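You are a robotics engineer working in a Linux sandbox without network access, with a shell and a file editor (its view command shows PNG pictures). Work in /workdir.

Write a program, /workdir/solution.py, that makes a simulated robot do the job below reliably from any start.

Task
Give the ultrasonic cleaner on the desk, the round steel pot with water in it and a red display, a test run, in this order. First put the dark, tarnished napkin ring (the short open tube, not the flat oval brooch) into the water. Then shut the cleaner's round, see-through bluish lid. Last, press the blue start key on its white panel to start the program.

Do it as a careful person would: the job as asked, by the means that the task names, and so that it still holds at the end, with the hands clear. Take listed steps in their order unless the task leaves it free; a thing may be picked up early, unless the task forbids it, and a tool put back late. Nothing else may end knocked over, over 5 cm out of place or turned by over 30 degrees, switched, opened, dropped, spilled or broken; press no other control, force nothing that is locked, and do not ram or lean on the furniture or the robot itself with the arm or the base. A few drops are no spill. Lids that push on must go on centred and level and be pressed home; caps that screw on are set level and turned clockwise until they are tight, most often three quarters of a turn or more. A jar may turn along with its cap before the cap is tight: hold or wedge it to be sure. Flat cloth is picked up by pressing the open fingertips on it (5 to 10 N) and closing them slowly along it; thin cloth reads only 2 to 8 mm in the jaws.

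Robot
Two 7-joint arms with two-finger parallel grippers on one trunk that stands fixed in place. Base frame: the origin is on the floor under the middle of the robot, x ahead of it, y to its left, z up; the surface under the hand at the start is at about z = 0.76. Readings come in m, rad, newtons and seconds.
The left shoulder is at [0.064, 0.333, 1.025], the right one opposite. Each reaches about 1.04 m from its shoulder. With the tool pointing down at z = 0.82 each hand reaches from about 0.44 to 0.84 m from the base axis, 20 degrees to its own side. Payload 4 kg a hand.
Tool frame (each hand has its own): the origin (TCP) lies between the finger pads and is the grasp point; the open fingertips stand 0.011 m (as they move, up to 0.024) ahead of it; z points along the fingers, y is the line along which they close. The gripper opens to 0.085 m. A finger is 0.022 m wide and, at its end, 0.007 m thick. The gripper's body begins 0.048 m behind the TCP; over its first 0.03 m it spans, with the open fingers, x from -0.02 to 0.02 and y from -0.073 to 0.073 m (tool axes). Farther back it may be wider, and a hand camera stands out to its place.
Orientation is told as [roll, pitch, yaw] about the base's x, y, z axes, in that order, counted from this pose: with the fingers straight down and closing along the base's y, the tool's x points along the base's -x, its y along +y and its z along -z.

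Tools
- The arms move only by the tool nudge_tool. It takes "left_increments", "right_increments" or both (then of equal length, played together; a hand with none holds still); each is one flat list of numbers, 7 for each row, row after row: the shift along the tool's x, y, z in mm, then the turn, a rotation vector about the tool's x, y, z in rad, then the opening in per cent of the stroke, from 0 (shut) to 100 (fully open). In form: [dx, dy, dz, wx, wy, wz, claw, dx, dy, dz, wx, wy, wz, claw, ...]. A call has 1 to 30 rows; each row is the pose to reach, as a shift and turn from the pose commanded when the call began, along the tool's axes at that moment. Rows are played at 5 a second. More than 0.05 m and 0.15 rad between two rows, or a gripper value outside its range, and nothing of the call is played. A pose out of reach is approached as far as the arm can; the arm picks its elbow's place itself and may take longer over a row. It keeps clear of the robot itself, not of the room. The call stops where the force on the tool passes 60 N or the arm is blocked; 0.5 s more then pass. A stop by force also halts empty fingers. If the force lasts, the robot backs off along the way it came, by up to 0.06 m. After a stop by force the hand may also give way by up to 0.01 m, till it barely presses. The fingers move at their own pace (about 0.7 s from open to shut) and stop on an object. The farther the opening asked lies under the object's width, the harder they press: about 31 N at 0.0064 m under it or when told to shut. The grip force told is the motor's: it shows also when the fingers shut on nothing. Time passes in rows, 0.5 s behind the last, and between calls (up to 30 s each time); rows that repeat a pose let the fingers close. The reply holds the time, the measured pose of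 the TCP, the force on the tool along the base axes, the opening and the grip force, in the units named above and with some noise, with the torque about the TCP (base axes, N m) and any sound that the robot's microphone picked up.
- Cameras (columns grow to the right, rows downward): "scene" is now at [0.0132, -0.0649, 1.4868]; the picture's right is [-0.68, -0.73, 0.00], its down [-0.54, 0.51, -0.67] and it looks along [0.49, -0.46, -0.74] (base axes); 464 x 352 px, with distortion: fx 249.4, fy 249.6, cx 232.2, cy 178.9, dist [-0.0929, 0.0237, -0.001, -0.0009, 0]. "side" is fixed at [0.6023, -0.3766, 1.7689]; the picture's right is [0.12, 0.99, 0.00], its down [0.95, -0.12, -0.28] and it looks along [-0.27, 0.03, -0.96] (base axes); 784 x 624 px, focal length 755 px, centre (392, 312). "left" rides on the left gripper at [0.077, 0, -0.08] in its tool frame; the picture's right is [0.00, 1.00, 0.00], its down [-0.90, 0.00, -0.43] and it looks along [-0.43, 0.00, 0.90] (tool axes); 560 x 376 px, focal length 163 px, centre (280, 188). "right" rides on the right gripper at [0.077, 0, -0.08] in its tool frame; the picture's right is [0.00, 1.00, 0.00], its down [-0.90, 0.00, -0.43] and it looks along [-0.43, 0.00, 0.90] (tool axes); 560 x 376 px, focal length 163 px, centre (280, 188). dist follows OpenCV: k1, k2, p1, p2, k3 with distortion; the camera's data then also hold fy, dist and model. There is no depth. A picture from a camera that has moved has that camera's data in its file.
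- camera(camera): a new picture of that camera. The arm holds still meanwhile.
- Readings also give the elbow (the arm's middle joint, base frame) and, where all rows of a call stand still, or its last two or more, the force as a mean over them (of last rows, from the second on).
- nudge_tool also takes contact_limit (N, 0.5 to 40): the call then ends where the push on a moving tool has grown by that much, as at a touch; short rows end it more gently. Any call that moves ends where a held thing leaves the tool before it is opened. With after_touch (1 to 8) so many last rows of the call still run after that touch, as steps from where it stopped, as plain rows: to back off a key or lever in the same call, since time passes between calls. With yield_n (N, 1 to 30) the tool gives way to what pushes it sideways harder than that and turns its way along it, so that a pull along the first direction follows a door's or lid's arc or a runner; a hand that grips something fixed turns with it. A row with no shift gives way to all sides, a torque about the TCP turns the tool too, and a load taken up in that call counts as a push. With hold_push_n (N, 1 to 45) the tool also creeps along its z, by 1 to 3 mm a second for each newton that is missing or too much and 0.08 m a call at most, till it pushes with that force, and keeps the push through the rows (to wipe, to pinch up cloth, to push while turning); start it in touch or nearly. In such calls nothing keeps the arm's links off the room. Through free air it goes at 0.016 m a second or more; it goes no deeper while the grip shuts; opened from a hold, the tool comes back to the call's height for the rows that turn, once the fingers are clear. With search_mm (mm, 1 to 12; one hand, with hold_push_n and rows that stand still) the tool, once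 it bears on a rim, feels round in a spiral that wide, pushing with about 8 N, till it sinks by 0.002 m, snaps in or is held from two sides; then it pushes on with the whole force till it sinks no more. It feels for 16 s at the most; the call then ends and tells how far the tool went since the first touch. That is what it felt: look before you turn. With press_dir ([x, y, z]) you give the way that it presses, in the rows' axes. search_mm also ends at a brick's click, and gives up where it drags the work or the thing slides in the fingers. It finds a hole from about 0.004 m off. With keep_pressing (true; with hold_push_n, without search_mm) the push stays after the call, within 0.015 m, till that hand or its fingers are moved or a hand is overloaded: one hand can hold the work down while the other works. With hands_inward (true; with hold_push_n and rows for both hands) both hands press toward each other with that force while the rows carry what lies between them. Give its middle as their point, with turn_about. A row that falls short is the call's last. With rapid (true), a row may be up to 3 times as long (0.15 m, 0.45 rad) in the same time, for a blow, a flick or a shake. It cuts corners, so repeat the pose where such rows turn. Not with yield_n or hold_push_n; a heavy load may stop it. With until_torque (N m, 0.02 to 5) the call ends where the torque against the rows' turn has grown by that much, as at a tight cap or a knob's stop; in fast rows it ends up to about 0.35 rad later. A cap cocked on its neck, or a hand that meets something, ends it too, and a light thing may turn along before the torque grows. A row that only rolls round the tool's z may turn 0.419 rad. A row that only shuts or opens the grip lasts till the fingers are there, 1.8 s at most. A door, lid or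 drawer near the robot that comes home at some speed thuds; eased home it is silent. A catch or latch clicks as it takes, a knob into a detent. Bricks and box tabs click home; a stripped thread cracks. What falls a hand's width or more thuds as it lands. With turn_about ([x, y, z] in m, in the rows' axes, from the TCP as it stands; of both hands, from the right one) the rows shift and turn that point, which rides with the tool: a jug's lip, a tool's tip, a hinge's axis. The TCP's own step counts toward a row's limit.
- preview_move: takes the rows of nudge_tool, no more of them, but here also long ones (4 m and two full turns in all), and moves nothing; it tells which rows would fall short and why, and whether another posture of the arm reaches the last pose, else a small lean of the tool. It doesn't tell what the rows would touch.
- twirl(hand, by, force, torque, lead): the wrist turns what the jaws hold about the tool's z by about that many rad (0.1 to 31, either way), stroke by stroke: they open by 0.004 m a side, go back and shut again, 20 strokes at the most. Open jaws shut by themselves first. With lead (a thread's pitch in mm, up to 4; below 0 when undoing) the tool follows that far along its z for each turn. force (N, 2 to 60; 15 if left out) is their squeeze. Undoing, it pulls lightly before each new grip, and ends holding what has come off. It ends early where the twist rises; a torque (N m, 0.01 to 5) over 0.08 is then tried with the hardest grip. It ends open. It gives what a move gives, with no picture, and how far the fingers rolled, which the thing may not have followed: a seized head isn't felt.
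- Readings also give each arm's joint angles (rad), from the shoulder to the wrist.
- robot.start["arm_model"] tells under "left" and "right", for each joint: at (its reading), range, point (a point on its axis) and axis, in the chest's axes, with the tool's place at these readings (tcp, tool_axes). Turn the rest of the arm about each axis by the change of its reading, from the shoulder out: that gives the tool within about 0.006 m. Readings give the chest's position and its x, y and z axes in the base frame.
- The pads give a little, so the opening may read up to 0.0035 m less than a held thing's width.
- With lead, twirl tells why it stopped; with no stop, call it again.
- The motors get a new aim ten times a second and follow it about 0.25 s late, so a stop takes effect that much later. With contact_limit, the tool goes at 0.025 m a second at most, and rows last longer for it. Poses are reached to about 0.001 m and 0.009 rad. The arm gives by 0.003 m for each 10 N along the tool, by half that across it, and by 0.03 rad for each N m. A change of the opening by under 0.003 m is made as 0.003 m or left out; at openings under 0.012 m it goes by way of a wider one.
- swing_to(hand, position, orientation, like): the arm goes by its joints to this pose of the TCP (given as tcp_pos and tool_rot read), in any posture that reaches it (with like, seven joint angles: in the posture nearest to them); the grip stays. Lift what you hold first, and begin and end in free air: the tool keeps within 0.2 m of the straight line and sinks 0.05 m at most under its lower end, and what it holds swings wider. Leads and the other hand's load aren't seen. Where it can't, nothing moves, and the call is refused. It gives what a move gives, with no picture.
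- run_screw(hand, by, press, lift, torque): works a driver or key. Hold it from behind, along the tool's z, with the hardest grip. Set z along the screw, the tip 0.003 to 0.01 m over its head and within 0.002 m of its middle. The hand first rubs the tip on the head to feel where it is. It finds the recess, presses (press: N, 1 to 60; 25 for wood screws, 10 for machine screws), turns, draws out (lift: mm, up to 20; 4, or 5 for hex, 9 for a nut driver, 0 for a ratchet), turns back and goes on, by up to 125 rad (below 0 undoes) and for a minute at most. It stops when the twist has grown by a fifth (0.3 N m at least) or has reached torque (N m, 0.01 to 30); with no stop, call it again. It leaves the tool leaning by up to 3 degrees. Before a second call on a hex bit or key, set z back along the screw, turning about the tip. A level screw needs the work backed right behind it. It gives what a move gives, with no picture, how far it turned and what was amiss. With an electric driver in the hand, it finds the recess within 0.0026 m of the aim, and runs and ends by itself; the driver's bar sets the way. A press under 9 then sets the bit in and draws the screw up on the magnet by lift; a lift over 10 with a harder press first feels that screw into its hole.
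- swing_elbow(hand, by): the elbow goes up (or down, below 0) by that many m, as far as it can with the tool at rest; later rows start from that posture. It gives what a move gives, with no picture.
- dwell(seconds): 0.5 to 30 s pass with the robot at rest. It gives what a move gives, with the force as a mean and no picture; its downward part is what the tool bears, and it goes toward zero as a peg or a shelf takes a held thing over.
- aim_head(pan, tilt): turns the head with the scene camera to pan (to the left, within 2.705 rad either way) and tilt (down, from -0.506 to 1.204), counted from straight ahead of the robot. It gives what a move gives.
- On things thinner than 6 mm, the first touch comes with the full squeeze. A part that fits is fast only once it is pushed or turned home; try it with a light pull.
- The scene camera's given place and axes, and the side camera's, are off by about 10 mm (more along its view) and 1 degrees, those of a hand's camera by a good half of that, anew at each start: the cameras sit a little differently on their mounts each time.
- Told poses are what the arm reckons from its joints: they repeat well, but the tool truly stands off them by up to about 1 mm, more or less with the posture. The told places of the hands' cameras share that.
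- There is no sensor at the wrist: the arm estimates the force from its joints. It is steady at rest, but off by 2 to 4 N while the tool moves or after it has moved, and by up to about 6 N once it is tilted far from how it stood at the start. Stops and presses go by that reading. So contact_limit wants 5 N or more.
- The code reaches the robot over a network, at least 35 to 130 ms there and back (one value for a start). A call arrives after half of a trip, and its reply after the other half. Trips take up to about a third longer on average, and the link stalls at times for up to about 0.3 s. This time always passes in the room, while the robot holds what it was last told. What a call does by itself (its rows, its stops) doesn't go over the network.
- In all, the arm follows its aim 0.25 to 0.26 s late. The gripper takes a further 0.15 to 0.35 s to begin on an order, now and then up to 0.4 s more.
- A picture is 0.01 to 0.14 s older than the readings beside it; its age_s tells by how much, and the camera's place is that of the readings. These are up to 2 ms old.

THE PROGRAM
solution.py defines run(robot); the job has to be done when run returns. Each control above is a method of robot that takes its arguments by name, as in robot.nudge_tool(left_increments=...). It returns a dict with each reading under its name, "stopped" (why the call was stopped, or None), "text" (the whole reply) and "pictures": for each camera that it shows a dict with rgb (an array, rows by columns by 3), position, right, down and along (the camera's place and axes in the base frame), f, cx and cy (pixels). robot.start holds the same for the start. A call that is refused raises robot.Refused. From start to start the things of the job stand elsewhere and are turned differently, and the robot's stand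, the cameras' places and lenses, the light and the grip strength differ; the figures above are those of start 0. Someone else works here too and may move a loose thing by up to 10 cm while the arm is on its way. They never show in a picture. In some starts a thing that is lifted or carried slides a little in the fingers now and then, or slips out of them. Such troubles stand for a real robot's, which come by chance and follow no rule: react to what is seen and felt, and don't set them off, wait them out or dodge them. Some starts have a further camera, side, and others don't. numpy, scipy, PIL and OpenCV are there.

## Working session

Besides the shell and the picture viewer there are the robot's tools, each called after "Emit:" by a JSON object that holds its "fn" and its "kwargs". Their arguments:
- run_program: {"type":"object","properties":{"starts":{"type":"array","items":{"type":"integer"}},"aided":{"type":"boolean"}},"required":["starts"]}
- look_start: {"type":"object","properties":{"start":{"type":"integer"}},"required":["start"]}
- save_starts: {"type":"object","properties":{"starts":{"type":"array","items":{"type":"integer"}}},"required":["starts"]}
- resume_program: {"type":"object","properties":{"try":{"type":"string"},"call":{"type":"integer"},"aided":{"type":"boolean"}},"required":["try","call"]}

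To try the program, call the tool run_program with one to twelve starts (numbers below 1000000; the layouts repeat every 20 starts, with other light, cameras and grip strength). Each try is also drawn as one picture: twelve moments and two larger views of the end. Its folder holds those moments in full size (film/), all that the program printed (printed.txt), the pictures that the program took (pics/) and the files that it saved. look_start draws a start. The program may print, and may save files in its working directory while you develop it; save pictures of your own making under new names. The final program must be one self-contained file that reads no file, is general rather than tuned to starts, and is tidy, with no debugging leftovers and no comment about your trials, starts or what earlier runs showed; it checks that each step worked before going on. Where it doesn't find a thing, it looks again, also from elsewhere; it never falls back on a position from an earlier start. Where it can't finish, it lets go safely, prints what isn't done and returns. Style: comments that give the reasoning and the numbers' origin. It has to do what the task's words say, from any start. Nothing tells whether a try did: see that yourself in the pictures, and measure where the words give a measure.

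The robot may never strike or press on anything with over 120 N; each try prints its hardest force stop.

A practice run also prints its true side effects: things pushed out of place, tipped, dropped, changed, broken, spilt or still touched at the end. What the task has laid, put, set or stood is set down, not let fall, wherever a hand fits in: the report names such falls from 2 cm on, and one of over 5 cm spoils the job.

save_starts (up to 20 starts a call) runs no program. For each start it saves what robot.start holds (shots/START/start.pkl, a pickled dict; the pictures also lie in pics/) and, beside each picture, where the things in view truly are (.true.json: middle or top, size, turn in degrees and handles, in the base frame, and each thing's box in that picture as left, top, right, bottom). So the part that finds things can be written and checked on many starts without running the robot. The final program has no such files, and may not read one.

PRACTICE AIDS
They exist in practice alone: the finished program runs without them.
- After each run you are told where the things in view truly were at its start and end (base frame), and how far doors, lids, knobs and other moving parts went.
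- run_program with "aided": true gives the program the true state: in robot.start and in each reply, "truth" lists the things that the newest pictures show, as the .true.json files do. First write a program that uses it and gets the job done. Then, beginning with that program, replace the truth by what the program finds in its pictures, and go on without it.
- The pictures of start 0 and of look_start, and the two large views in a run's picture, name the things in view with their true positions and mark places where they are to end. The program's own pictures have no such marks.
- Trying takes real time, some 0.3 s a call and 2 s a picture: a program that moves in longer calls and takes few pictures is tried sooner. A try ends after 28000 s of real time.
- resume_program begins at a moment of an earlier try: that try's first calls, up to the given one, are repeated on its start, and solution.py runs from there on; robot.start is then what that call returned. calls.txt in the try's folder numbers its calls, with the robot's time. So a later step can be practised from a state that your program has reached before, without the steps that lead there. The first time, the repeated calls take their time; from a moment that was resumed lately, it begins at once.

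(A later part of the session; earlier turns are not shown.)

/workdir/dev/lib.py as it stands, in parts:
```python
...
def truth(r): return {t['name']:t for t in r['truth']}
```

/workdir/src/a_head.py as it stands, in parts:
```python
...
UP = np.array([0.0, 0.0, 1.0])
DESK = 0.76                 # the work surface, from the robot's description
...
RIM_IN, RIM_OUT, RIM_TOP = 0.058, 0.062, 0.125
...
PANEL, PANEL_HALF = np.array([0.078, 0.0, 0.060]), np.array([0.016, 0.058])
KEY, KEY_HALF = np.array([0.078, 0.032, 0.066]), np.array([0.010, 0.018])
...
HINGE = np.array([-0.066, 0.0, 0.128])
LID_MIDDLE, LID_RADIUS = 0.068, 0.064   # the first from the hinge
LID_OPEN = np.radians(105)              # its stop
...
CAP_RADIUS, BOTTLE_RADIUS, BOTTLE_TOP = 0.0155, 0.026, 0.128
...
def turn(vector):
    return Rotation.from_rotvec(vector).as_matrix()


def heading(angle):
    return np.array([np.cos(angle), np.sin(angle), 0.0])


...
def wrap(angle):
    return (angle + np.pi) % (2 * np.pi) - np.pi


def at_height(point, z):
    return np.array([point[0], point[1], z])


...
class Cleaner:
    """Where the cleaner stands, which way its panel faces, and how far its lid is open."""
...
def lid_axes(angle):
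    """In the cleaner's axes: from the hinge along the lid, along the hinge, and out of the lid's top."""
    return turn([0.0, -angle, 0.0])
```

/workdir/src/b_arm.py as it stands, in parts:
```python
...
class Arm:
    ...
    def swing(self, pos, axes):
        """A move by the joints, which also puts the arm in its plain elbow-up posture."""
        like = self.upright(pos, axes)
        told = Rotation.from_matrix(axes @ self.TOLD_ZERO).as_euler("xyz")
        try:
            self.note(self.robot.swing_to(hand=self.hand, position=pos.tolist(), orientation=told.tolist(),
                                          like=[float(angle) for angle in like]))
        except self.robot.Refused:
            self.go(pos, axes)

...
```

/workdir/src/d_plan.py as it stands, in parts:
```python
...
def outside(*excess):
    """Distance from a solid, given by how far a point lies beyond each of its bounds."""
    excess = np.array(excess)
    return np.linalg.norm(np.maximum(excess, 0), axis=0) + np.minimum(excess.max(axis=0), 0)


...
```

```bash
cd /workdir
cat > src/c_see.py <<'E'

# ---------------------------------------------------------------- seeing

LIGHT, BLUE, OLIVE = range(3)
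FREE_ROWS = 200             # the fingers fill the hand camera's picture from about this row down


class View:
    """A hand camera's picture. It is read in logarithms, so that differences between two
    places depend neither on the brightness nor on the colour cast."""

    def __init__(self, picture, arm):
        self.arm, self.focal = arm, picture["f"]
        self.middle = np.array([picture["cx"], picture["cy"]]) - 0.5
        self.told_place = np.array(picture["position"])
        self.told_axes = Rotation.from_matrix(np.column_stack([picture[k] for k in ("right", "down", "along")]))
        self.rgb = np.ascontiguousarray(picture["rgb"])
        # The 10 keeps the grain of dark parts from counting as colour.
        r, g, b = np.log(cv2.GaussianBlur(self.rgb.astype(np.float32), (0, 0), 0.6) + 10).transpose(2, 0, 1)
        self.tones = np.dstack([(r + g + b) / 3, b - r, 2 * g - r - b])

    def camera(self):
        axes = self.told_axes.as_matrix()
        return self.told_place + axes @ self.arm.mount[:3], axes @ turn(self.arm.mount[3:])

    def pixels(self, points):
        place, axes = self.camera()
        seen = (points - place) @ axes
        return seen[..., :2] / np.maximum(seen[..., 2:], 1e-6) * self.focal + self.middle

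    def rays(self, pixels):
        place, axes = self.camera()
        rays = np.column_stack([(pixels - self.middle) / self.focal, np.ones(len(pixels))]) @ axes.T
        return place, rays / np.linalg.norm(rays, axis=1, keepdims=True)

    def sample(self, points):
        """The tones at a rows-by-columns array of points; NaN where they are not in view."""
        pixels = np.clip(self.pixels(points), -10, 1e4).astype(np.float32)
        return cv2.remap(self.tones[:FREE_ROWS], pixels, None, cv2.INTER_LINEAR, borderValue=(np.nan,) * 3)


def level_grid(middle, z, half, pitch):
    ticks = np.arange(-half, half + pitch / 2, pitch)
    x, y = np.meshgrid(middle[0] + ticks, middle[1] + ticks)
    return np.dstack([x, y, np.full_like(x, z)])


def circle(count):
    return np.array([heading(angle) for angle in np.arange(count) * 2 * np.pi / count])


def seen_mean(values, least):
    """The mean along the last axis, in which what is out of view is left out, or counts as
    zero once less than the share `least` is in view."""
    count = np.isfinite(values).sum(axis=-1)
    return np.nansum(values, axis=-1) / np.maximum(count, least * values.shape[-1])


def peaks(score, grid, count, apart):
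    """The grid's points at the highest local maxima of score."""
    score = np.nan_to_num(score, nan=-1e3).astype(np.float32)
    rows, columns = np.nonzero((score == cv2.dilate(score, np.ones((apart, apart)))) & (score > 0))
    best = np.argsort(-score[rows, columns])[:count]
    return list(grid[rows[best], columns[best]])


def climb(score, start, steps):
    """Moves to the best of the neighbouring guesses until none is better."""
    moves = np.array(list(itertools.product((0, -1, 1), repeat=len(start)))) * steps
    best = np.array(start, dtype=float)
    for _ in range(12):
        scores = score(best + moves)
        best += moves[scores.argmax()]
        if scores.argmax() == 0:
            break
    return best, scores.max()


def calibrate(arm, views, middle):
    """Finds the camera's true mount, told some 5 mm and half a degree off: with the right one,
    the rays to the same detail in two pictures meet, and mostly on the desk."""
    grid = level_grid(middle, DESK + 0.01, 0.4, 0.0016)
    sift = cv2.SIFT_create(contrastThreshold=0.012)
    details = []
    for view in views:      # seen from straight above, a detail looks alike in all pictures
        pixels = view.pixels(grid).astype(np.float32)
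        plan = cv2.remap(cv2.cvtColor(view.rgb, cv2.COLOR_RGB2GRAY), pixels, None, cv2.INTER_CUBIC)
        usable = cv2.erode(np.isfinite(view.sample(grid)[..., 0]).astype(np.uint8), np.ones((9, 9)))
        spots, looks = sift.detectAndCompute(plan, usable)
        if len(spots) > 10:
            places = grid[0, 0] + 0.0016 * np.array([(*spot.pt, 0.0) for spot in spots])
            details.append((view, places, view.pixels(places), looks))
    pairs = []
    for (one, places1, pixels1, looks1), (two, places2, pixels2, looks2) in itertools.combinations(details, 2):
        matches = np.array([(a.queryIdx, a.trainIdx) for a, b in cv2.BFMatcher().knnMatch(looks1, looks2, 2)
                            if a.distance < 0.75 * b.distance
                            and np.linalg.norm(places1[a.queryIdx] - places2[a.trainIdx]) < 0.04])
        if len(matches):
            pairs.append((one, pixels1[matches[:, 0]], two, pixels2[matches[:, 1]]))
    if sum(len(pair[1]) for pair in pairs) < 60:
        return False

    def misses(mount, desk_weight):
        arm.mount = mount
        parts = [0.2 * mount / np.repeat([0.005, 0.01], 3)]
        for one, pixels1, two, pixels2 in pairs:
            (place1, rays1), (place2, rays2) = one.rays(pixels1), two.rays(pixels2)
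            base = place2 - place1
            scale = np.hypot(*(np.linalg.norm(np.cross(rays, base), axis=1) for rays in (rays1, rays2)))
            parts.append(one.focal * (np.cross(rays1, rays2) @ base) / scale)      # in pixels
            apart = (rays1 * (DESK - place1[2]) / rays1[:, 2:] - rays2 * (DESK - place2[2]) / rays2[:, 2:] - base)
            parts.append(desk_weight * (apart @ base) / np.linalg.norm(base))
        return np.concatenate(parts)

    mount = arm.mount
    # The desk is brought in once the rays meet; a pixel covers about 1/400 m of it.
    for tolerance, desk_weight in ((2.0, 0.0), (0.5, 0.0), (0.5, 300.0), (0.25, 300.0)):
        mount = least_squares(misses, mount, loss="cauchy", f_scale=tolerance, x_scale=0.01, args=(desk_weight,)).x
    arm.mount = mount
    return True


def box_outline(middle, half):
    """Points round a level rectangle, and the way out of it at each."""
    along = np.linspace(-0.7, 0.7, 5)
    ways = np.repeat(circle(4).round(), len(along), axis=0)
    return middle + (ways + np.cross(UP, ways) * np.tile(along, 4)[:, None]) * [*half, 0.0], ways


def lid_outline(angle):
    ways = circle(36) @ lid_axes(angle).T
    return HINGE + LID_MIDDLE * lid_axes(angle)[:, 0] + LID_RADIUS * ways, ways


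def outline_score(views, poses, outline, tone, gap):
    """For each pose (x, y, facing): how clearly, from -1 to 1, the tone is higher just inside
    the outline than just outside. No single point counts for much, so a glint cannot lead."""
    points, ways = outline
    axes = Rotation.from_rotvec(poses[:, 2:] * UP).as_matrix().transpose(0, 2, 1)
    feet = np.column_stack([poses[:, :2], np.full(len(poses), DESK)])[:, None]
    inner, outer = feet + (points - gap * ways) @ axes, feet + (points + gap * ways) @ axes
    steps = [(view.sample(inner) - view.sample(outer))[..., tone] for view in views]
    return seen_mean(np.tanh(np.hstack(steps) / 0.6), 0.4)


def cleaner_score(views, poses, lid, gap):
    """The blue key on its white panel, and the lid's blue disc or the bright rim of the open pot."""
    key = outline_score(views, poses, box_outline(KEY, KEY_HALF), BLUE, gap)
    disc = outline_score(views, poses, lid_outline(lid), BLUE, gap)
    if lid < 1.0:
        return (key + disc) / 2
    ways = circle(36)
    rim = outline_score(views, poses, (RIM_TOP * UP + RIM_OUT * ways, ways), LIGHT if gap < 0.004 else BLUE, gap)
    if gap < 0.004:
        rim = (rim + outline_score(views, poses, (RIM_TOP * UP + RIM_IN * ways, -ways), LIGHT, gap)) / 2
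        return (key + 2 * rim + 0.5 * disc) / 3.5
    return (key + rim + disc + outline_score(views, poses, box_outline(PANEL, PANEL_HALF), LIGHT, gap)) / 4


def blue_spots(view, z, count):
    """Places at this height that are bluer than what is round them, the size of the key or the cap."""
    grid = level_grid(view.camera()[0], z, 0.6, 0.004)
    blue = view.sample(grid)[..., BLUE]
    known = np.nan_to_num(blue)
    spot = cv2.GaussianBlur(known, (0, 0), 1.5) - cv2.GaussianBlur(known, (0, 0), 5)
    return peaks(spot + 0 * blue, grid, count, 7)


def fit_cleaner(views, guess, gaps=(0.006, 0.003, 0.002)):
    """The cleaner's pose, fitted from a guess with ever finer steps, and how well it fits."""
    pose = guess.pose
    for gap in gaps:
        for step in (gap / 2, gap / 6):
            pose, score = climb(lambda poses: cleaner_score(views, poses, guess.lid, gap), pose,
                                step * np.array([1, 1, 10]))
    return Cleaner(*pose, guess.lid), score


def spot_cleaner(views, lid=LID_OPEN):
    """The cleaner, wherever it is: every blue spot is tried as its key, facing every way."""
    found = []
    for view in views:
        facings = np.radians(np.arange(0, 360, 6))
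        key_from_axis = Rotation.from_rotvec(facings[:, None] * UP).apply(KEY)[:, :2]
        for spot in blue_spots(view, DESK + KEY[2], 10):
            poses = np.column_stack([spot[:2] - key_from_axis, facings])
            scores = cleaner_score([view], poses, lid, 0.007)
            found.append((scores.max(), poses[scores.argmax()]))
    found.sort(key=lambda entry: -entry[0])
    fits = [fit_cleaner(views, Cleaner(*pose, lid), (0.007,)) for _, pose in found[:4]]
    return max(fits, key=lambda fit: fit[1], default=(None, 0.0))


def lid_angle(views, cleaner):
    """The angle at which the lid's blue disc is seen best, and how well."""
    angles = np.radians(np.arange(0, 106, 1.5))
    scores = [outline_score(views, cleaner.pose[None], lid_outline(angle), BLUE, 0.003)[0] for angle in angles]
    return angles[np.argmax(scores)], max(scores)


def find_bottle(views):
    """The bottle, by its round blue cap, or None."""
    ways = circle(24)
    cap = BOTTLE_TOP * UP + CAP_RADIUS * ways, ways

    def score(places):
        return outline_score(views, np.column_stack([places, np.zeros(len(places))]), cap, BLUE, 0.004)

    fits = [climb(score, spot[:2], 0.002) for view in views for spot in blue_spots(view, DESK + BOTTLE_TOP, 6)]
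    place, best = max(fits, key=lambda fit: fit[1], default=(None, 0.0))
    return at_height(place, DESK), best

E
cat > dev/off.py <<'E'
import pickle,glob,time,sys
exec(open('src/a_head.py').read()); exec(open('src/c_see.py').read())
np.set_printoptions(precision=3,suppress=True,linewidth=200)
class FA:
    def __init__(s): s.mount=np.zeros(6)
def load(d):
    S=pickle.load(open(d+'/shots.pkl','rb')); arms={'left':FA(),'right':FA()}
    V=[]
    for s in S:
        v=View(s['pic'],arms[s['hand']]); v.tag=s['tag']; v.truth=s['truth']; v.hand=s['hand']; v.s=s; V.append(v)
    return V,arms
def tc(v):
    t=v.truth['ultrasonic bath']; return Cleaner(*t['top'][:2],np.radians(t['yaw']-90),np.radians(v.truth['ultrasonic cleaner lid']['now']))
def err(c,t): d=c.pose-t.pose; return np.array([d[0]*1e3,d[1]*1e3,np.degrees(wrap(d[2]))]).round(1)
def surveys(V):
    sv=[v for v in V if v.tag=='survey']; return [sv[k:k+5] for k in range(0,len(sv),5)]
RUNS=sorted(glob.glob('runs/00[67]_*'))
E
cat > dev/t1.py <<'E'
exec(open('dev/off.py').read())
M={}
for d in RUNS:
    V,arms=load(d); t0=time.time()
    c,sc=spot_cleaner(V[:2]); print(d[5:],'coarse',err(c,tc(V[0])),'%.2f'%sc,'%.1fs'%(time.time()-t0))
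    for sv in surveys(V):
        a=sv[0].arm; a.mount=np.zeros(6); c0,s0=fit_cleaner(sv,c); t0=time.time(); ok=calibrate(a,sv,c.place([0.1,-0.15,0])); t1=time.time(); c1,s1=fit_cleaner(sv,c)
        b,sb=find_bottle(sv); la,sl=lid_angle(sv,c1)
        print('   ',sv[0].hand[0],ok,(a.mount*1e3).round(1),'raw',err(c0,tc(sv[-1])),'cal',err(c1,tc(sv[-1])),'%.2f'%s1,'bottle',((b-sv[-1].truth['silver cleaner bottle']['centre'])[:2]*1e3).round(),'%.2f'%sb,'lid %.0f %.2f'%(np.degrees(la),sl),'%.1f %.1f'%(t1-t0,time.time()-t1))
        M[d,sv[0].hand]=a.mount
pickle.dump(M,open('dev/mounts.pkl','wb'))
E
python3 dev/t1.py
```

```text
006_start1 coarse [ 3.6 -1.2 -0.3] 0.42 0.1s
    r True [-5.7  4.6  8.3 -8.9  5.5 -7.2] raw [11.1 -1.5 -1. ] cal [1.7 1.  0.5] 0.48 bottle [2. 2.] 0.91 lid 104 0.59 0.5 0.1
    r True [-5.3  2.5 14.1 -9.6  5.4 -8. ] raw [10.7 -1.5  0. ] cal [1.2 1.7 0.7] 0.54 bottle [4. 4.] 0.91 lid 105 0.57 0.5 0.1
006_start12 coarse [-0.3 -4.7 -1. ] 0.59 0.1s
    l True [ -5.6   8.  -17.6  -1.5  -5.5   8.8] raw [ 1.9 -5.4  1.9] cal [-0.1 -0.4 -0.1] 0.21 bottle [-3. -0.] 0.89 lid 105 0.40 0.5 0.1
    r True [  2.7   1.6  -0.4 -12.1  -6.7   0.4] raw [ 3.5  4.6 -0.3] cal [0.  2.  0.7] 0.43 bottle [3. 2.] 0.95 lid 105 0.43 0.6 0.1
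006_start15 coarse [-3.3 11.6 -1. ] 0.33 0.1s
    l True [ -0.5   3.8 -12.1  -8.1   6.7   0.6] raw [3.7 2.5 2.3] cal [0.2 1.5 1.1] 0.62 bottle [2. 0.] 0.91 lid 102 0.63 0.7 0.1
    r True [-9.3  7.  -4.1  8.2  4.4  9.6] raw [ 5.5 -3.4 -0.5] cal [ 0.3 -0.4 -0.2] 0.46 bottle [-2.  0.] 0.95 lid 105 0.54 0.8 0.1
007_start10 coarse [ 113.5 -245.3  101.3] 0.32 0.1s
    r True [-0.2 -1.9 -0.9 -2.1 -2.3  3.4] raw [ 112.  -239.    93.6] cal [ 112.  -238.5   93.5] 0.05 bottle [1. 0.] 0.93 lid 9 0.07 0.4 0.1
    r True [-0.  -3.  -1.1 -4.4 -1.3 -1.1] raw [ 111.5 -241.5   93.9] cal [ 116.1 -229.8   96.4] 0.02 bottle [ 1. -0.] 0.46 lid 14 0.05 0.4 0.1
007_start11 coarse [-0.4 -2.   1. ] 0.44 0.0s
    r True [-4.2  1.4  1.1  3.  -2.6  5.5] raw [ 3.1 -2.9 -0.5] cal [ 0.3 -0.2  0.3] 0.51 bottle [-1.  1.] 0.90 lid 105 0.57 0.5 0.1
    r True [-4.3 -0.  13.7  7.1 -1.2  4. ] raw [ 2.4 -3.4 -0.4] cal [0.6 1.3 1.7] 0.27 bottle [6. 6.] 0.91 lid 104 0.24 0.6 0.1
007_start14 coarse [-0.9 -1.4 -0.3] 0.52 0.1s
    r True [ -0.8  -5.    3.  -12.9  -2.5   4.1] raw [ 2.1 -0.9  0.6] cal [1.3 0.3 0.6] 0.41 bottle [ 1. -1.] 0.94 lid 105 0.56 0.5 0.1
    r True [ -0.6  -2.1  -4.6 -10.9  -2.9   1.1] raw [ 2.1 -0.9  1. ] cal [ 1.8 -0.9  0.9] 0.35 bottle [-1. -3.] 0.93 lid 102 0.48 0.4 0.1
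007_start18 coarse [-4.7 -2.5 -0.3] 0.51 0.1s
    r True [-2.8  1.2 -0.6  7.3 -0.1  1.9] raw [ 0.9 -5.5 -0.2] cal [ 0.9 -0.5  0.7] 0.27 bottle [-4. -3.] 0.90 lid 105 0.34 0.7 0.1
    r True [-2.3 -2.1  5.8  3.8  0.6 -3.1] raw [ 0.9 -5.5 -0.4] cal [ 2.8 -1.   0.6] 0.49 bottle [2. 1.] 0.91 lid 105 0.54 0.7 0.1
007_start6 coarse [-4.8 -3.4  0.3] 0.49 0.1s
    l True [-6.2 -3.3 -2.4  3.1  3.  14. ] raw [-4.8 -2.6  0.6] cal [ 0.5 -3.1 -0.8] 0.31 bottle [-4. -0.] 0.86 lid 102 0.57 0.5 0.1
    r True [-4.3 -4.1 16.  -5.5  0.   1.5] raw [ 4.4 -3.9 -0.9] cal [0.5 2.1 1.9] 0.33 bottle [4. 2.] 0.93 lid 105 0.26 0.6 0.1
007_start7 coarse [  90.4 -229.8  113.3] 0.30 0.1s
    r True [  3.1  -3.9 -12.8   1.9  -6.1  -7.5] raw [  80.9 -224.7  110.9] cal [  88.2 -231.7  115.5] 0.06 bottle [-4.  1.] 0.91 lid 82 0.10 0.6 0.1
    r True [  3.6  -3.8 -11.    3.2  -6.  -10.9] raw [  86.9 -227.8  109.1] cal [  84.9 -227.8  112.3] 0.05 bottle [-3.  0.] 0.91 lid 78 0.09 0.6 0.1
007_start8 coarse [-3.7 -4.8 -0.3] 0.49 0.1s
    l True [ -1.2   7.  -11.1  14.6   0.2  -1.8] raw [ 0.3 -0.3  0.4] cal [0.8 2.2 2.5] 0.22 bottle [-4. -2.] 0.89 lid 16 0.14 0.4 0.1
    r True [  0.7   4.3  -1.2   1.2 -14.7   6.4] raw [ 4.8 -0.3  0.3] cal [1.  0.4 0.6] 0.56 bottle [-1. -1.] 0.95 lid 105 0.49 0.6 0.1
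007_start9 coarse [ 118.9 -259.5  100. ] 0.28 0.1s
    r True [-3.3  1.4 -5.1 -4.   5.6 -7.2] raw [ 113.6 -256.6  100.7] cal [ 117.4 -258.5  100.6] 0.04 bottle [-3. -1.] 0.89 lid 46 0.04 0.4 0.1
    r True [-4.5  0.2  3.6 -1.   3.7  8.6] raw [ 106.9 -253.8  105.1] cal [ 102.6 -249.6  105.6] 0.06 bottle [2. 0.] 0.90 lid 48 0.04 0.4 0.1
```

```bash
cd /workdir && ls -la . src dev && cat src/a_head.py
```

```text
.:
total 60
drwxr-xr-x  8 agent agent  4096 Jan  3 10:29 .
drwxr-xr-x 22 root  root   4096 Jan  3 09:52 ..
drwxr-xr-x  2 agent agent  4096 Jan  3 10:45 dev
drwxr-xr-x  2 agent agent  4096 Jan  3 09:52 pics
drwxr-xr-x 18 agent agent  4096 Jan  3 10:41 runs
drwxr-xr-x 22 agent agent  4096 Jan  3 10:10 shots
-rw-r--r--  1 agent agent 20829 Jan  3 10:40 solution.py
drwxr-xr-x  2 agent agent  4096 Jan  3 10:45 src
drwxr-xr-x  3 agent agent  4096 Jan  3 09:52 start0

dev:
total 14260
drwxr-xr-x 2 agent agent    4096 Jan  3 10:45 .
drwxr-xr-x 8 agent agent    4096 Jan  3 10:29 ..
-rw-r--r-- 1 agent agent     823 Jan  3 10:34 c_stub.py
-rw-r--r-- 1 agent agent    2360 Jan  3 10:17 cal0.py
-rw-r--r-- 1 agent agent     909 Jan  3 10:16 e1.py
-rw-r--r-- 1 agent agent    1611 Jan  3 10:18 e2.py
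-rw-r--r-- 1 agent agent    2301 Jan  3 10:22 e3.py
-rw-r--r-- 1 agent agent    4057 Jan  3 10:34 e4.py
-rw-r--r-- 1 agent agent    1057 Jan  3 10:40 e5.py
-rw-r--r-- 1 agent agent    1304 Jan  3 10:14 kin.py
-rw-r--r-- 1 agent agent    2232 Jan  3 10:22 lib.py
-rw-r--r-- 1 agent agent 2610428 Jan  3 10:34 m.png
-rw-r--r-- 1 agent agent     176 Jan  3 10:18 m0.npy
-rw-r--r-- 1 agent agent 5545324 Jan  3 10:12 m1.png
-rw-r--r-- 1 agent agent 3793828 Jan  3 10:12 m2.png
-rw-r--r-- 1 agent agent 2562299 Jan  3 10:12 m3.png
-rw-r--r-- 1 agent agent     467 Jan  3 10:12 mont.py
-rw-r--r-- 1 agent agent    1650 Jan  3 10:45 mounts.pkl
-rw-r--r-- 1 agent agent     856 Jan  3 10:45 off.py
-rw-r--r-- 1 agent agent    1035 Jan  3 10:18 ov0.py
-rw-r--r-- 1 agent agent    1084 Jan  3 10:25 ov1.py
-rw-r--r-- 1 agent agent     438 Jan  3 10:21 sm.py
-rw-r--r-- 1 agent agent     637 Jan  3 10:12 summ.py
-rw-r--r-- 1 agent agent     791 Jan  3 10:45 t1.py

src:
total 44
drwxr-xr-x 2 agent agent  4096 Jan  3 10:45 .
drwxr-xr-x 8 agent agent  4096 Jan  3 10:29 ..
-rw-r--r-- 1 agent agent  3929 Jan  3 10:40 a_head.py
-rw-r--r-- 1 agent agent  6650 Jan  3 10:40 b_arm.py
-rw-r--r-- 1 agent agent 10225 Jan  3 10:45 c_see.py
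-rw-r--r-- 1 agent agent  8370 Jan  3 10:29 d_plan.py
"""Test run of the ultrasonic cleaner: ring into the water, lid shut, start key pressed.

Everything is found with the hand cameras, as they alone come close enough and are always
there. Known shapes are fitted to their pictures, and each camera's mount is worked out anew
from pictures taken in several poses. Lengths are in m, angles in rad, places in the base frame.
"""
import itertools

import cv2
import numpy as np
from scipy.optimize import least_squares
from scipy.spatial.transform import Rotation

UP = np.array([0.0, 0.0, 1.0])
DESK = 0.76                 # the work surface, from the robot's description

# The cleaner, measured on the appliance. Places are (front, side, height): from the pot's
# axis toward the panel, along the panel toward the key's end, and over the desk.
RIM_IN, RIM_OUT, RIM_TOP = 0.058, 0.062, 0.125
TANK_FLOOR = 0.065
PANEL, PANEL_HALF = np.array([0.078, 0.0, 0.060]), np.array([0.016, 0.058])
KEY, KEY_HALF = np.array([0.078, 0.032, 0.066]), np.array([0.010, 0.018])
LAMP = np.array([0.094, 0.032, 0.033])
HINGE = np.array([-0.066, 0.0, 0.128])
LID_MIDDLE, LID_RADIUS = 0.068, 0.064   # the first from the hinge
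LID_OPEN = np.radians(105)              # its stop
KNOB_OUT, KNOB_OFF = 0.1066, 0.028      # the knob's head: from the hinge, and off the lid
KNOB_WIDTH = 0.018
BACK_ROOM = 0.19            # it stands with its back to the wall; its plug is this far behind

# The napkin ring and the bottle, measured likewise.
RING_IN, RING_OUT, RING_HEIGHT = 0.0185, 0.022, 0.025
CAP_RADIUS, BOTTLE_RADIUS, BOTTLE_TOP = 0.0155, 0.026, 0.128

# The robot, from its description and its arm model.
STROKE = 0.085
UPPER_ARM, FOREARM = 0.4208, 0.3144
HAND_LENGTH = 0.3095        # from the wrist's bend to the TCP
ARM_REACH = 0.715           # shoulder to wrist: 0.735 when straight, less a margin for the elbow
CAMERA = np.array([0.077, 0.0, -0.08])
FINGER_HALF = 0.011
TRAVEL = DESK + 0.31        # a TCP this high takes the whole hand over the open lid (0.26)


class Unfinished(Exception):
    """A step could not be done; the text says why."""


# ---------------------------------------------------------------- geometry

def turn(vector):
    return Rotation.from_rotvec(vector).as_matrix()


def heading(angle):
    return np.array([np.cos(angle), np.sin(angle), 0.0])


def bearing(vector):
    return np.arctan2(vector[1], vector[0])


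def wrap(angle):
    return (angle + np.pi) % (2 * np.pi) - np.pi


def at_height(point, z):
    return np.array([point[0], point[1], z])


def tool_axes(camera_side, lean):
    """Fingers down, the camera toward the given bearing; then the fingers are swung
    toward the level vector `lean` by its length."""
    return turn(np.cross(lean, UP)) @ turn(camera_side * UP) @ np.diag([1.0, -1.0, -1.0])


def side_and_lean(axes):
    """The reverse of tool_axes."""
    level = at_height(axes[:, 2], 0.0)
    lean = level / max(np.linalg.norm(level), 1e-9) * np.arccos(np.clip(-axes[2, 2], -1, 1))
    return bearing(turn(np.cross(UP, lean)) @ axes[:, 0]), lean


def tip_ahead(opening):
    """The fingers swing on 0.0575 m links, so their tips run from 0.011 to 0.024 ahead of the TCP."""
    return np.sqrt(0.0575 ** 2 - (opening / 2 - 0.0055) ** 2) - 0.033


class Cleaner:
    """Where the cleaner stands, which way its panel faces, and how far its lid is open."""

    def __init__(self, x, y, facing, lid=LID_OPEN):
        self.pose, self.lid = np.array([x, y, facing]), lid
        self.foot, self.axes = np.array([x, y, DESK]), turn(facing * UP)
        self.front, self.side = self.axes[:, 0], self.axes[:, 1]

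    def place(self, local):
        return self.foot + np.asarray(local) @ self.axes.T

    def local(self, points):
        return (points - self.foot) @ self.axes


def lid_axes(angle):
    """In the cleaner's axes: from the hinge along the lid, along the hinge, and out of the lid's top."""
    return turn([0.0, -angle, 0.0])
```

```bash
cd /workdir && cat src/b_arm.py src/d_plan.py
```

```text
# ---------------------------------------------------------------- the arms

class Arm:
    """One arm, moved by poses in the base frame, with its camera."""

    TOLD_ZERO = np.diag([-1.0, 1.0, -1.0])      # the tool's axes when tool_rot reads zero

    def __init__(self, robot, hand):
        self.robot, self.hand = robot, hand
        self.sign = 1 if hand == "left" else -1
        self.shoulder = np.array([0.06, 0.33 * self.sign, 1.025])
        self.mount = np.zeros(6)    # the camera's true shift and turn from its told pose
        self.calibrated = False
        self.aimed_opening = STROKE
        self.note(robot.start)

    def note(self, reply):
        self.pos = np.array(reply[self.hand + "_tcp_pos"])
        told = Rotation.from_euler("xyz", reply[self.hand + "_tool_rot"])
        self.axes = told.as_matrix() @ self.TOLD_ZERO
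        self.opening = reply[self.hand + "_gripper_width"]
        return reply

    def outward(self, pos):
        return bearing(pos - self.shoulder)

    def twist(self, pos, axes):
        """The camera's bearing from 'away from the shoulder': about what the last joint reads."""
        return wrap(side_and_lean(axes)[0] - self.outward(pos))

    def stretch(self, pos, axes):
        return np.linalg.norm(pos - HAND_LENGTH * axes[:, 2] - self.shoulder)

    def within_reach(self, pos, axes):
        """The axes, leant away from the shoulder as little as it takes to reach pos."""
        step = turn(0.01 * np.cross(heading(self.outward(pos)), UP))
        while self.stretch(pos, axes) > ARM_REACH and axes[2, 2] < -0.3:
            axes = step @ axes
        return axes

    def posed(self, pos, twist, lean=(0.0, 0.0, 0.0)):
        return self.within_reach(pos, tool_axes(self.outward(pos) + twist, np.asarray(lean)))

    def line(self, start, end, step=0.03):
        """Poses along a straight line. The twist is run through as a number, so that the
        wrist never takes the short way round into its stop."""
        (p0, a0), (p1, a1) = start, end
        t0, t1 = self.twist(p0, a0), self.twist(p1, a1)
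        l0, l1 = side_and_lean(a0)[1], side_and_lean(a1)[1]
        swing = abs(t1 - t0) + abs(wrap(self.outward(p1) - self.outward(p0))) + np.linalg.norm(l1 - l0)
        count = int(np.ceil(max(np.linalg.norm(p1 - p0) / step, swing / 0.1, 1)))
        poses = []
        for t in np.arange(1, count + 1) / count:
            pos = p0 + t * (p1 - p0)
            poses.append((pos, self.posed(pos, t0 + t * (t1 - t0), l0 + t * (l1 - l0))))
        return poses

    def play(self, poses, **options):
        """Runs through the poses, 30 rows to a call, up to the first stop; gives the last reply."""
        claw = 100 * self.aimed_opening / STROKE
        for first in range(0, len(poses), 30):
            rows = []
            for pos, axes in poses[first:first + 30]:
                rows += [*(1000 * (pos - self.pos) @ self.axes),
                         *Rotation.from_matrix(self.axes.T @ axes).as_rotvec(), claw]
            increments = {self.hand + "_increments": [float(value) for value in rows]}
            reply = self.note(self.robot.nudge_tool(**increments, **options))
            if reply["stopped"]:
                break
        return reply

    def go(self, pos, axes=None, step=0.03, **options):
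        end = pos, self.axes if axes is None else axes
        return self.play(self.line((self.pos, self.axes), end, step), **options)

    def grip(self, opening):
        self.aimed_opening = opening
        claw = float(100 * opening / STROKE)
        self.note(self.robot.nudge_tool(**{self.hand + "_increments": [0.0] * 6 + [claw]}))

    def rise(self, z=TRAVEL):
        if self.pos[2] < z - 0.005:
            self.go(at_height(self.pos, z))

    def travel(self, pos, axes):
        """Up, then across over everything on the desk."""
        self.rise()
        if self.go(pos, axes)["stopped"] or np.linalg.norm(self.pos - pos) > 0.02:
            self.swing(pos, axes)

    def upright(self, pos, axes):
        """The joint angles for this pose with the elbow straight over the line from shoulder to wrist."""
        wrist = pos - HAND_LENGTH * axes[:, 2] - self.shoulder
        span = min(np.linalg.norm(wrist), UPPER_ARM + FOREARM)
        bend = np.arccos(np.clip((span ** 2 - UPPER_ARM ** 2 - FOREARM ** 2) / (2 * UPPER_ARM * FOREARM), -1, 1))
        tilt = (np.arctan2(np.hypot(*wrist[:2]), wrist[2])
                - np.arctan2(FOREARM * np.sin(bend), UPPER_ARM + FOREARM * np.cos(bend)))
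        forearm = turn(bearing(wrist) * UP) @ turn([0.0, tilt + bend, 0.0])
        roll, nod, spin = Rotation.from_matrix(forearm.T @ axes @ turn(np.pi * UP)).as_euler("ZYZ")
        return np.array([-self.sign * bearing(wrist), tilt, 0.0, bend, self.sign * roll, nod, self.sign * spin])

    def swing(self, pos, axes):
        """A move by the joints, which also puts the arm in its plain elbow-up posture."""
        like = self.upright(pos, axes)
        told = Rotation.from_matrix(axes @ self.TOLD_ZERO).as_euler("xyz")
        try:
            self.note(self.robot.swing_to(hand=self.hand, position=pos.tolist(), orientation=told.tolist(),
                                          like=[float(angle) for angle in like]))
        except self.robot.Refused:
            self.go(pos, axes)

    def home(self):
        """High before its own shoulder, out of the other arm's way. The camera slants back by
        0.44; with a lean of 0.65 it sees the desk from under the hand to beyond the arm's reach."""
        pos = np.array([0.38, 0.30 * self.sign, DESK + 0.39])
        return pos, tool_axes(0.0, 0.65 * heading(0.0))

    def park(self):
        if np.linalg.norm(self.pos - self.home()[0]) > 0.02:
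            self.aimed_opening = STROKE
            self.travel(*self.home())

    def look(self):
        return View(self.robot.camera(camera=self.hand)["pictures"][self.hand], self)

    def look_at(self, target, twist=0.0, lean=0.25, sideways=0.0):
        """A picture from travel height, with the target in the part that the fingers leave free."""
        out = self.outward(target)
        axes = tool_axes(out + twist, lean * heading(out) + sideways * heading(out + np.pi / 2))
        for _ in range(3):      # leaning for reach moves the camera, which changes the reach
            sight = axes @ [-0.2, 0.0, 1.0]
            camera_z = TRAVEL + (axes @ CAMERA)[2]
            pos = target + sight * (camera_z - target[2]) / sight[2] - axes @ CAMERA
            axes = self.within_reach(pos, axes)
        self.rise()
        self.aimed_opening = STROKE
        self.travel(pos, axes)
        return self.look()


# ---------------------------------------------------------------- keeping clear

def hand_balls(opening):
    """The hand as balls (x, y, z, radius) in the tool's axes. The fingers' balls come first."""
    half, tip, part = opening / 2, tip_ahead(opening), opening / STROKE
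    knuckle = np.array([half + 0.024, tip - 0.051])
    crank = np.array([0.056 + 0.007 * part, -0.064 - 0.023 * part])
    balls = []
    for x, y in itertools.product((-1, 1), repeat=2):
        balls += [(0.007 * x, (half + 0.004) * y, tip - back, 0.004) for back in (0.004, 0.018, 0.032)]
        for t in (0.0, 0.33, 0.67, 1.0):
            wide, along = knuckle + t * (crank - knuckle)
            balls.append((0.009 * x, wide * y, along, 0.008))
    balls += [(0.0, 0.02 * y, -0.066, 0.021) for y in (-1, 0, 1)]                       # palm
    balls += [(0.0, 0.0, z, 0.04) for z in (-0.11, -0.13)]                              # flange
    balls += [(0.0, 0.0, z, 0.048) for z in (-0.17, -0.21, -0.26, -0.31)]               # wrist
    balls += [(0.082, 0.0, -0.09, 0.032)]                                               # camera
    balls += [(0.052, 0.025 * y, -0.165, 0.027) for y in (-1, 1)]                       # wrist's bulge
    return np.array(balls)


def outside(*excess):
    """Distance from a solid, given by how far a point lies beyond each of its bounds."""
    excess = np.array(excess)
    return np.linalg.norm(np.maximum(excess, 0), axis=0) + np.minimum(excess.max(axis=0), 0)


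def clearance(poses, opening, cleaner, bottle, tips=True):
    """The least gap between the hand in these poses and the cleaner, the bottle and the wall."""
    balls = hand_balls(opening)
    if not tips:
        balls = balls[balls[:, 2] < 0]
    points = np.concatenate([pos + balls[:, :3] @ axes.T for pos, axes in poses])
    local = cleaner.local(points)
    front, side, height = local.T
    radius = np.hypot(front, side)
    along, across, off = ((local - HINGE) @ lid_axes(cleaner.lid)).T
    gaps = [outside(radius - RIM_OUT, RIM_IN - radius, height - RIM_TOP),
            outside(*(abs(local - PANEL)[:, :2] - PANEL_HALF).T, height - KEY[2]),
            outside(np.hypot(along - LID_MIDDLE, across) - LID_RADIUS, abs(off) - 0.004),
            outside(np.hypot(along - KNOB_OUT, across) - KNOB_WIDTH / 2, -off, off - KNOB_OFF - 0.005),
            front + BACK_ROOM]
    if bottle is not None:
        gaps.append(outside(np.linalg.norm((points - bottle)[:, :2], axis=1) - BOTTLE_RADIUS, height - BOTTLE_TOP))
    return (np.min(gaps, axis=0) - np.tile(balls[:, 3], len(poses))).min()


def shaft(arm, pos, axes):
    """Poses on the way straight up from this one."""
    places = [pos + rise * UP for rise in (0.0, 0.015, 0.03, 0.05, 0.075, 0.1, 0.13, 0.16, 0.2)]
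    return [(place, arm.within_reach(place, axes)) for place in places]


def lean_of(axes):
    return np.arccos(np.clip(-axes[2, 2], -1, 1))


# The ring is taken by its wall, one finger in its bore: round its outside the knuckles would
# spread as wide as the pot. The flat inner pad bears on its edges, at BORE_TOUCH from the axis.
BORE_TOUCH = np.sqrt(RING_IN ** 2 - FINGER_HALF ** 2)
WALL_MIDDLE = (BORE_TOUCH + RING_OUT) / 2
WALL_OPENING = 0.028        # puts the inner finger in the middle of the bore
RELEASE_OPENING = 0.018     # frees the wall and still fits the pot
TIP_LIFT = 0.008            # fingertips over the ring's foot: a deep grip that spares the desk
TWISTS = np.radians(np.arange(-120, 121, 15))


def plan_pick(arm, ring, cleaner, bottle, clutter):
    """The pose that takes the ring's wall with most room, least lean and bare desk under the
    outer finger; also the side of the tool (+1 or -1 along its y) that the ring is on."""
    leans = [np.zeros(3)] + [size * heading(way) for size in (0.2, 0.4) for way in np.arange(8) * np.pi / 4]
    options = []
    for twist, side, lean in itertools.product(TWISTS, (-1, 1), leans):
        axes = arm.posed(ring + 0.04 * UP, twist, lean)
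        out = -side * heading(bearing(axes[:, 1]))
        # Leaning fingers cross the wall's middle halfway down their hold.
        hold = (RING_HEIGHT - TIP_LIFT) / 2
        pos = ring + WALL_MIDDLE * out + (TIP_LIFT + hold) * UP - (tip_ahead(0.01) - hold) * axes[:, 2]
        room = clearance(shaft(arm, pos, axes), WALL_OPENING, cleaner, bottle)
        cost = (-100 * min(room, 0.005) - 60 * min(room, 0.02) + 2 * lean_of(axes) + 2 * abs(axes[2, 1])
                + 0.05 * abs(twist) + clutter(ring + (WALL_MIDDLE + WALL_OPENING / 2 + 0.004) * out))
        options.append((cost, room, pos, axes, side))
    _, room, pos, axes, side = min(options, key=lambda option: option[0])
    if room < 0.001:
        raise Unfinished("there is no room for the hand at the ring")
    return pos, axes, side


def plan_set_down(arm, held, cleaner, bottle):
    """The pose that stands the ring on the tank's floor near its middle, with most room.
    `held` is the ring's foot in the tool's axes."""
    floor = cleaner.place([0.0, 0.0, TANK_FLOOR])
    shifts = [np.zeros(3)] + [size * heading(way) for size in (0.008, 0.015) for way in np.arange(12) * np.pi / 6]
    options = []
    for twist, shift in itertools.product(TWISTS, shifts):
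        axes = arm.posed(floor + shift + 0.03 * UP, twist)
        for _ in range(2):
            pos = floor + shift - axes @ held + RING_OUT * np.sin(lean_of(axes)) * UP
            axes = arm.posed(pos, twist)
        room = clearance(shaft(arm, pos, axes), RELEASE_OPENING, cleaner, bottle)
        turning = abs(twist - arm.twist(arm.pos, arm.axes))
        options.append((-100 * room + 10 * np.linalg.norm(shift) + lean_of(axes) + 0.05 * turning, room, pos, axes))
    _, room, pos, axes = min(options, key=lambda option: option[0])
    if room < 0.001:
        raise Unfinished("there is no room for the hand in the pot")
    return pos, axes


def knob_pose(cleaner, angle, slant):
    """The hand on the knob with the lid at this angle. The jaws' line turns with the lid and
    stays square to the knob, which pivots between the pads, so the hand can stay nearly upright.
    `slant` lays the hand over along the hinge, for reach. The camera is on the panel's side."""
    out, hinge, off = (cleaner.axes @ lid_axes(angle)).T
    inward = np.cos(slant) * out + np.sin(slant) * hinge
    # Fingers 0.1 rad toward the back at first (more would touch the lid's edge), 0.45 at last.
    lift = np.pi / 2 - angle - (0.45 - 0.35 * angle / LID_OPEN)
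    z = -np.cos(lift) * inward - np.sin(lift) * off
    x = np.sin(lift) * inward - np.cos(lift) * off
    knob = cleaner.place(HINGE) + KNOB_OUT * out + KNOB_OFF * off
    return knob - 0.014 * z, np.column_stack([x, np.cross(z, x), z])    # pads 0.01 past its middle


def plan_lid(arms, cleaner):
    """The arm and the least slant with which the knob's whole arc is in reach."""
    for slant in sorted(np.radians(np.arange(-54, 55, 3)), key=abs):
        arc = [knob_pose(cleaner, angle, slant) for angle in np.linspace(0, cleaner.lid, 8)]
        for arm in sorted(arms, key=lambda one: one.stretch(*arc[-1])):
            if all(arm.stretch(*pose) < ARM_REACH - 0.003 and abs(arm.twist(*pose)) < 2.7 for pose in arc):
                return arm, slant
    raise Unfinished("the lid's knob is out of reach")


def plan_press(arm, cleaner, bottle):
    """The shut fingers on the key. They lean in from the front, so that the hand clears the pot
    and the camera sees the lamp; the lower edge of their tips does the pressing."""
    spot = cleaner.place(KEY + [0.003, 0.003, 0.0])     # a little off the middle, away from the pot
    options = []
    for swivel, lean, slant in itertools.product((0.0, -0.3, 0.3), (0.4, 0.55), (0.0, -0.2, 0.2, -0.4, 0.4)):
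        axes = tool_axes(cleaner.pose[2] + swivel, -lean * cleaner.front + slant * cleaner.side)
        pos = spot - axes @ [FINGER_HALF, 0.0, tip_ahead(0.0)]
        if arm.stretch(pos, axes) < ARM_REACH and abs(arm.twist(pos, axes)) < 2.7:
            room = clearance(shaft(arm, pos, axes), 0.0, cleaner, bottle, tips=False)
            options.append((-200 * min(room, 0.008) + abs(swivel) + lean + abs(slant), room, pos, axes))
    if not options or min(options, key=lambda option: option[0])[1] < 0.001:
        raise Unfinished("the hand cannot get at the start key")
    return min(options, key=lambda option: option[0])[2:]
```

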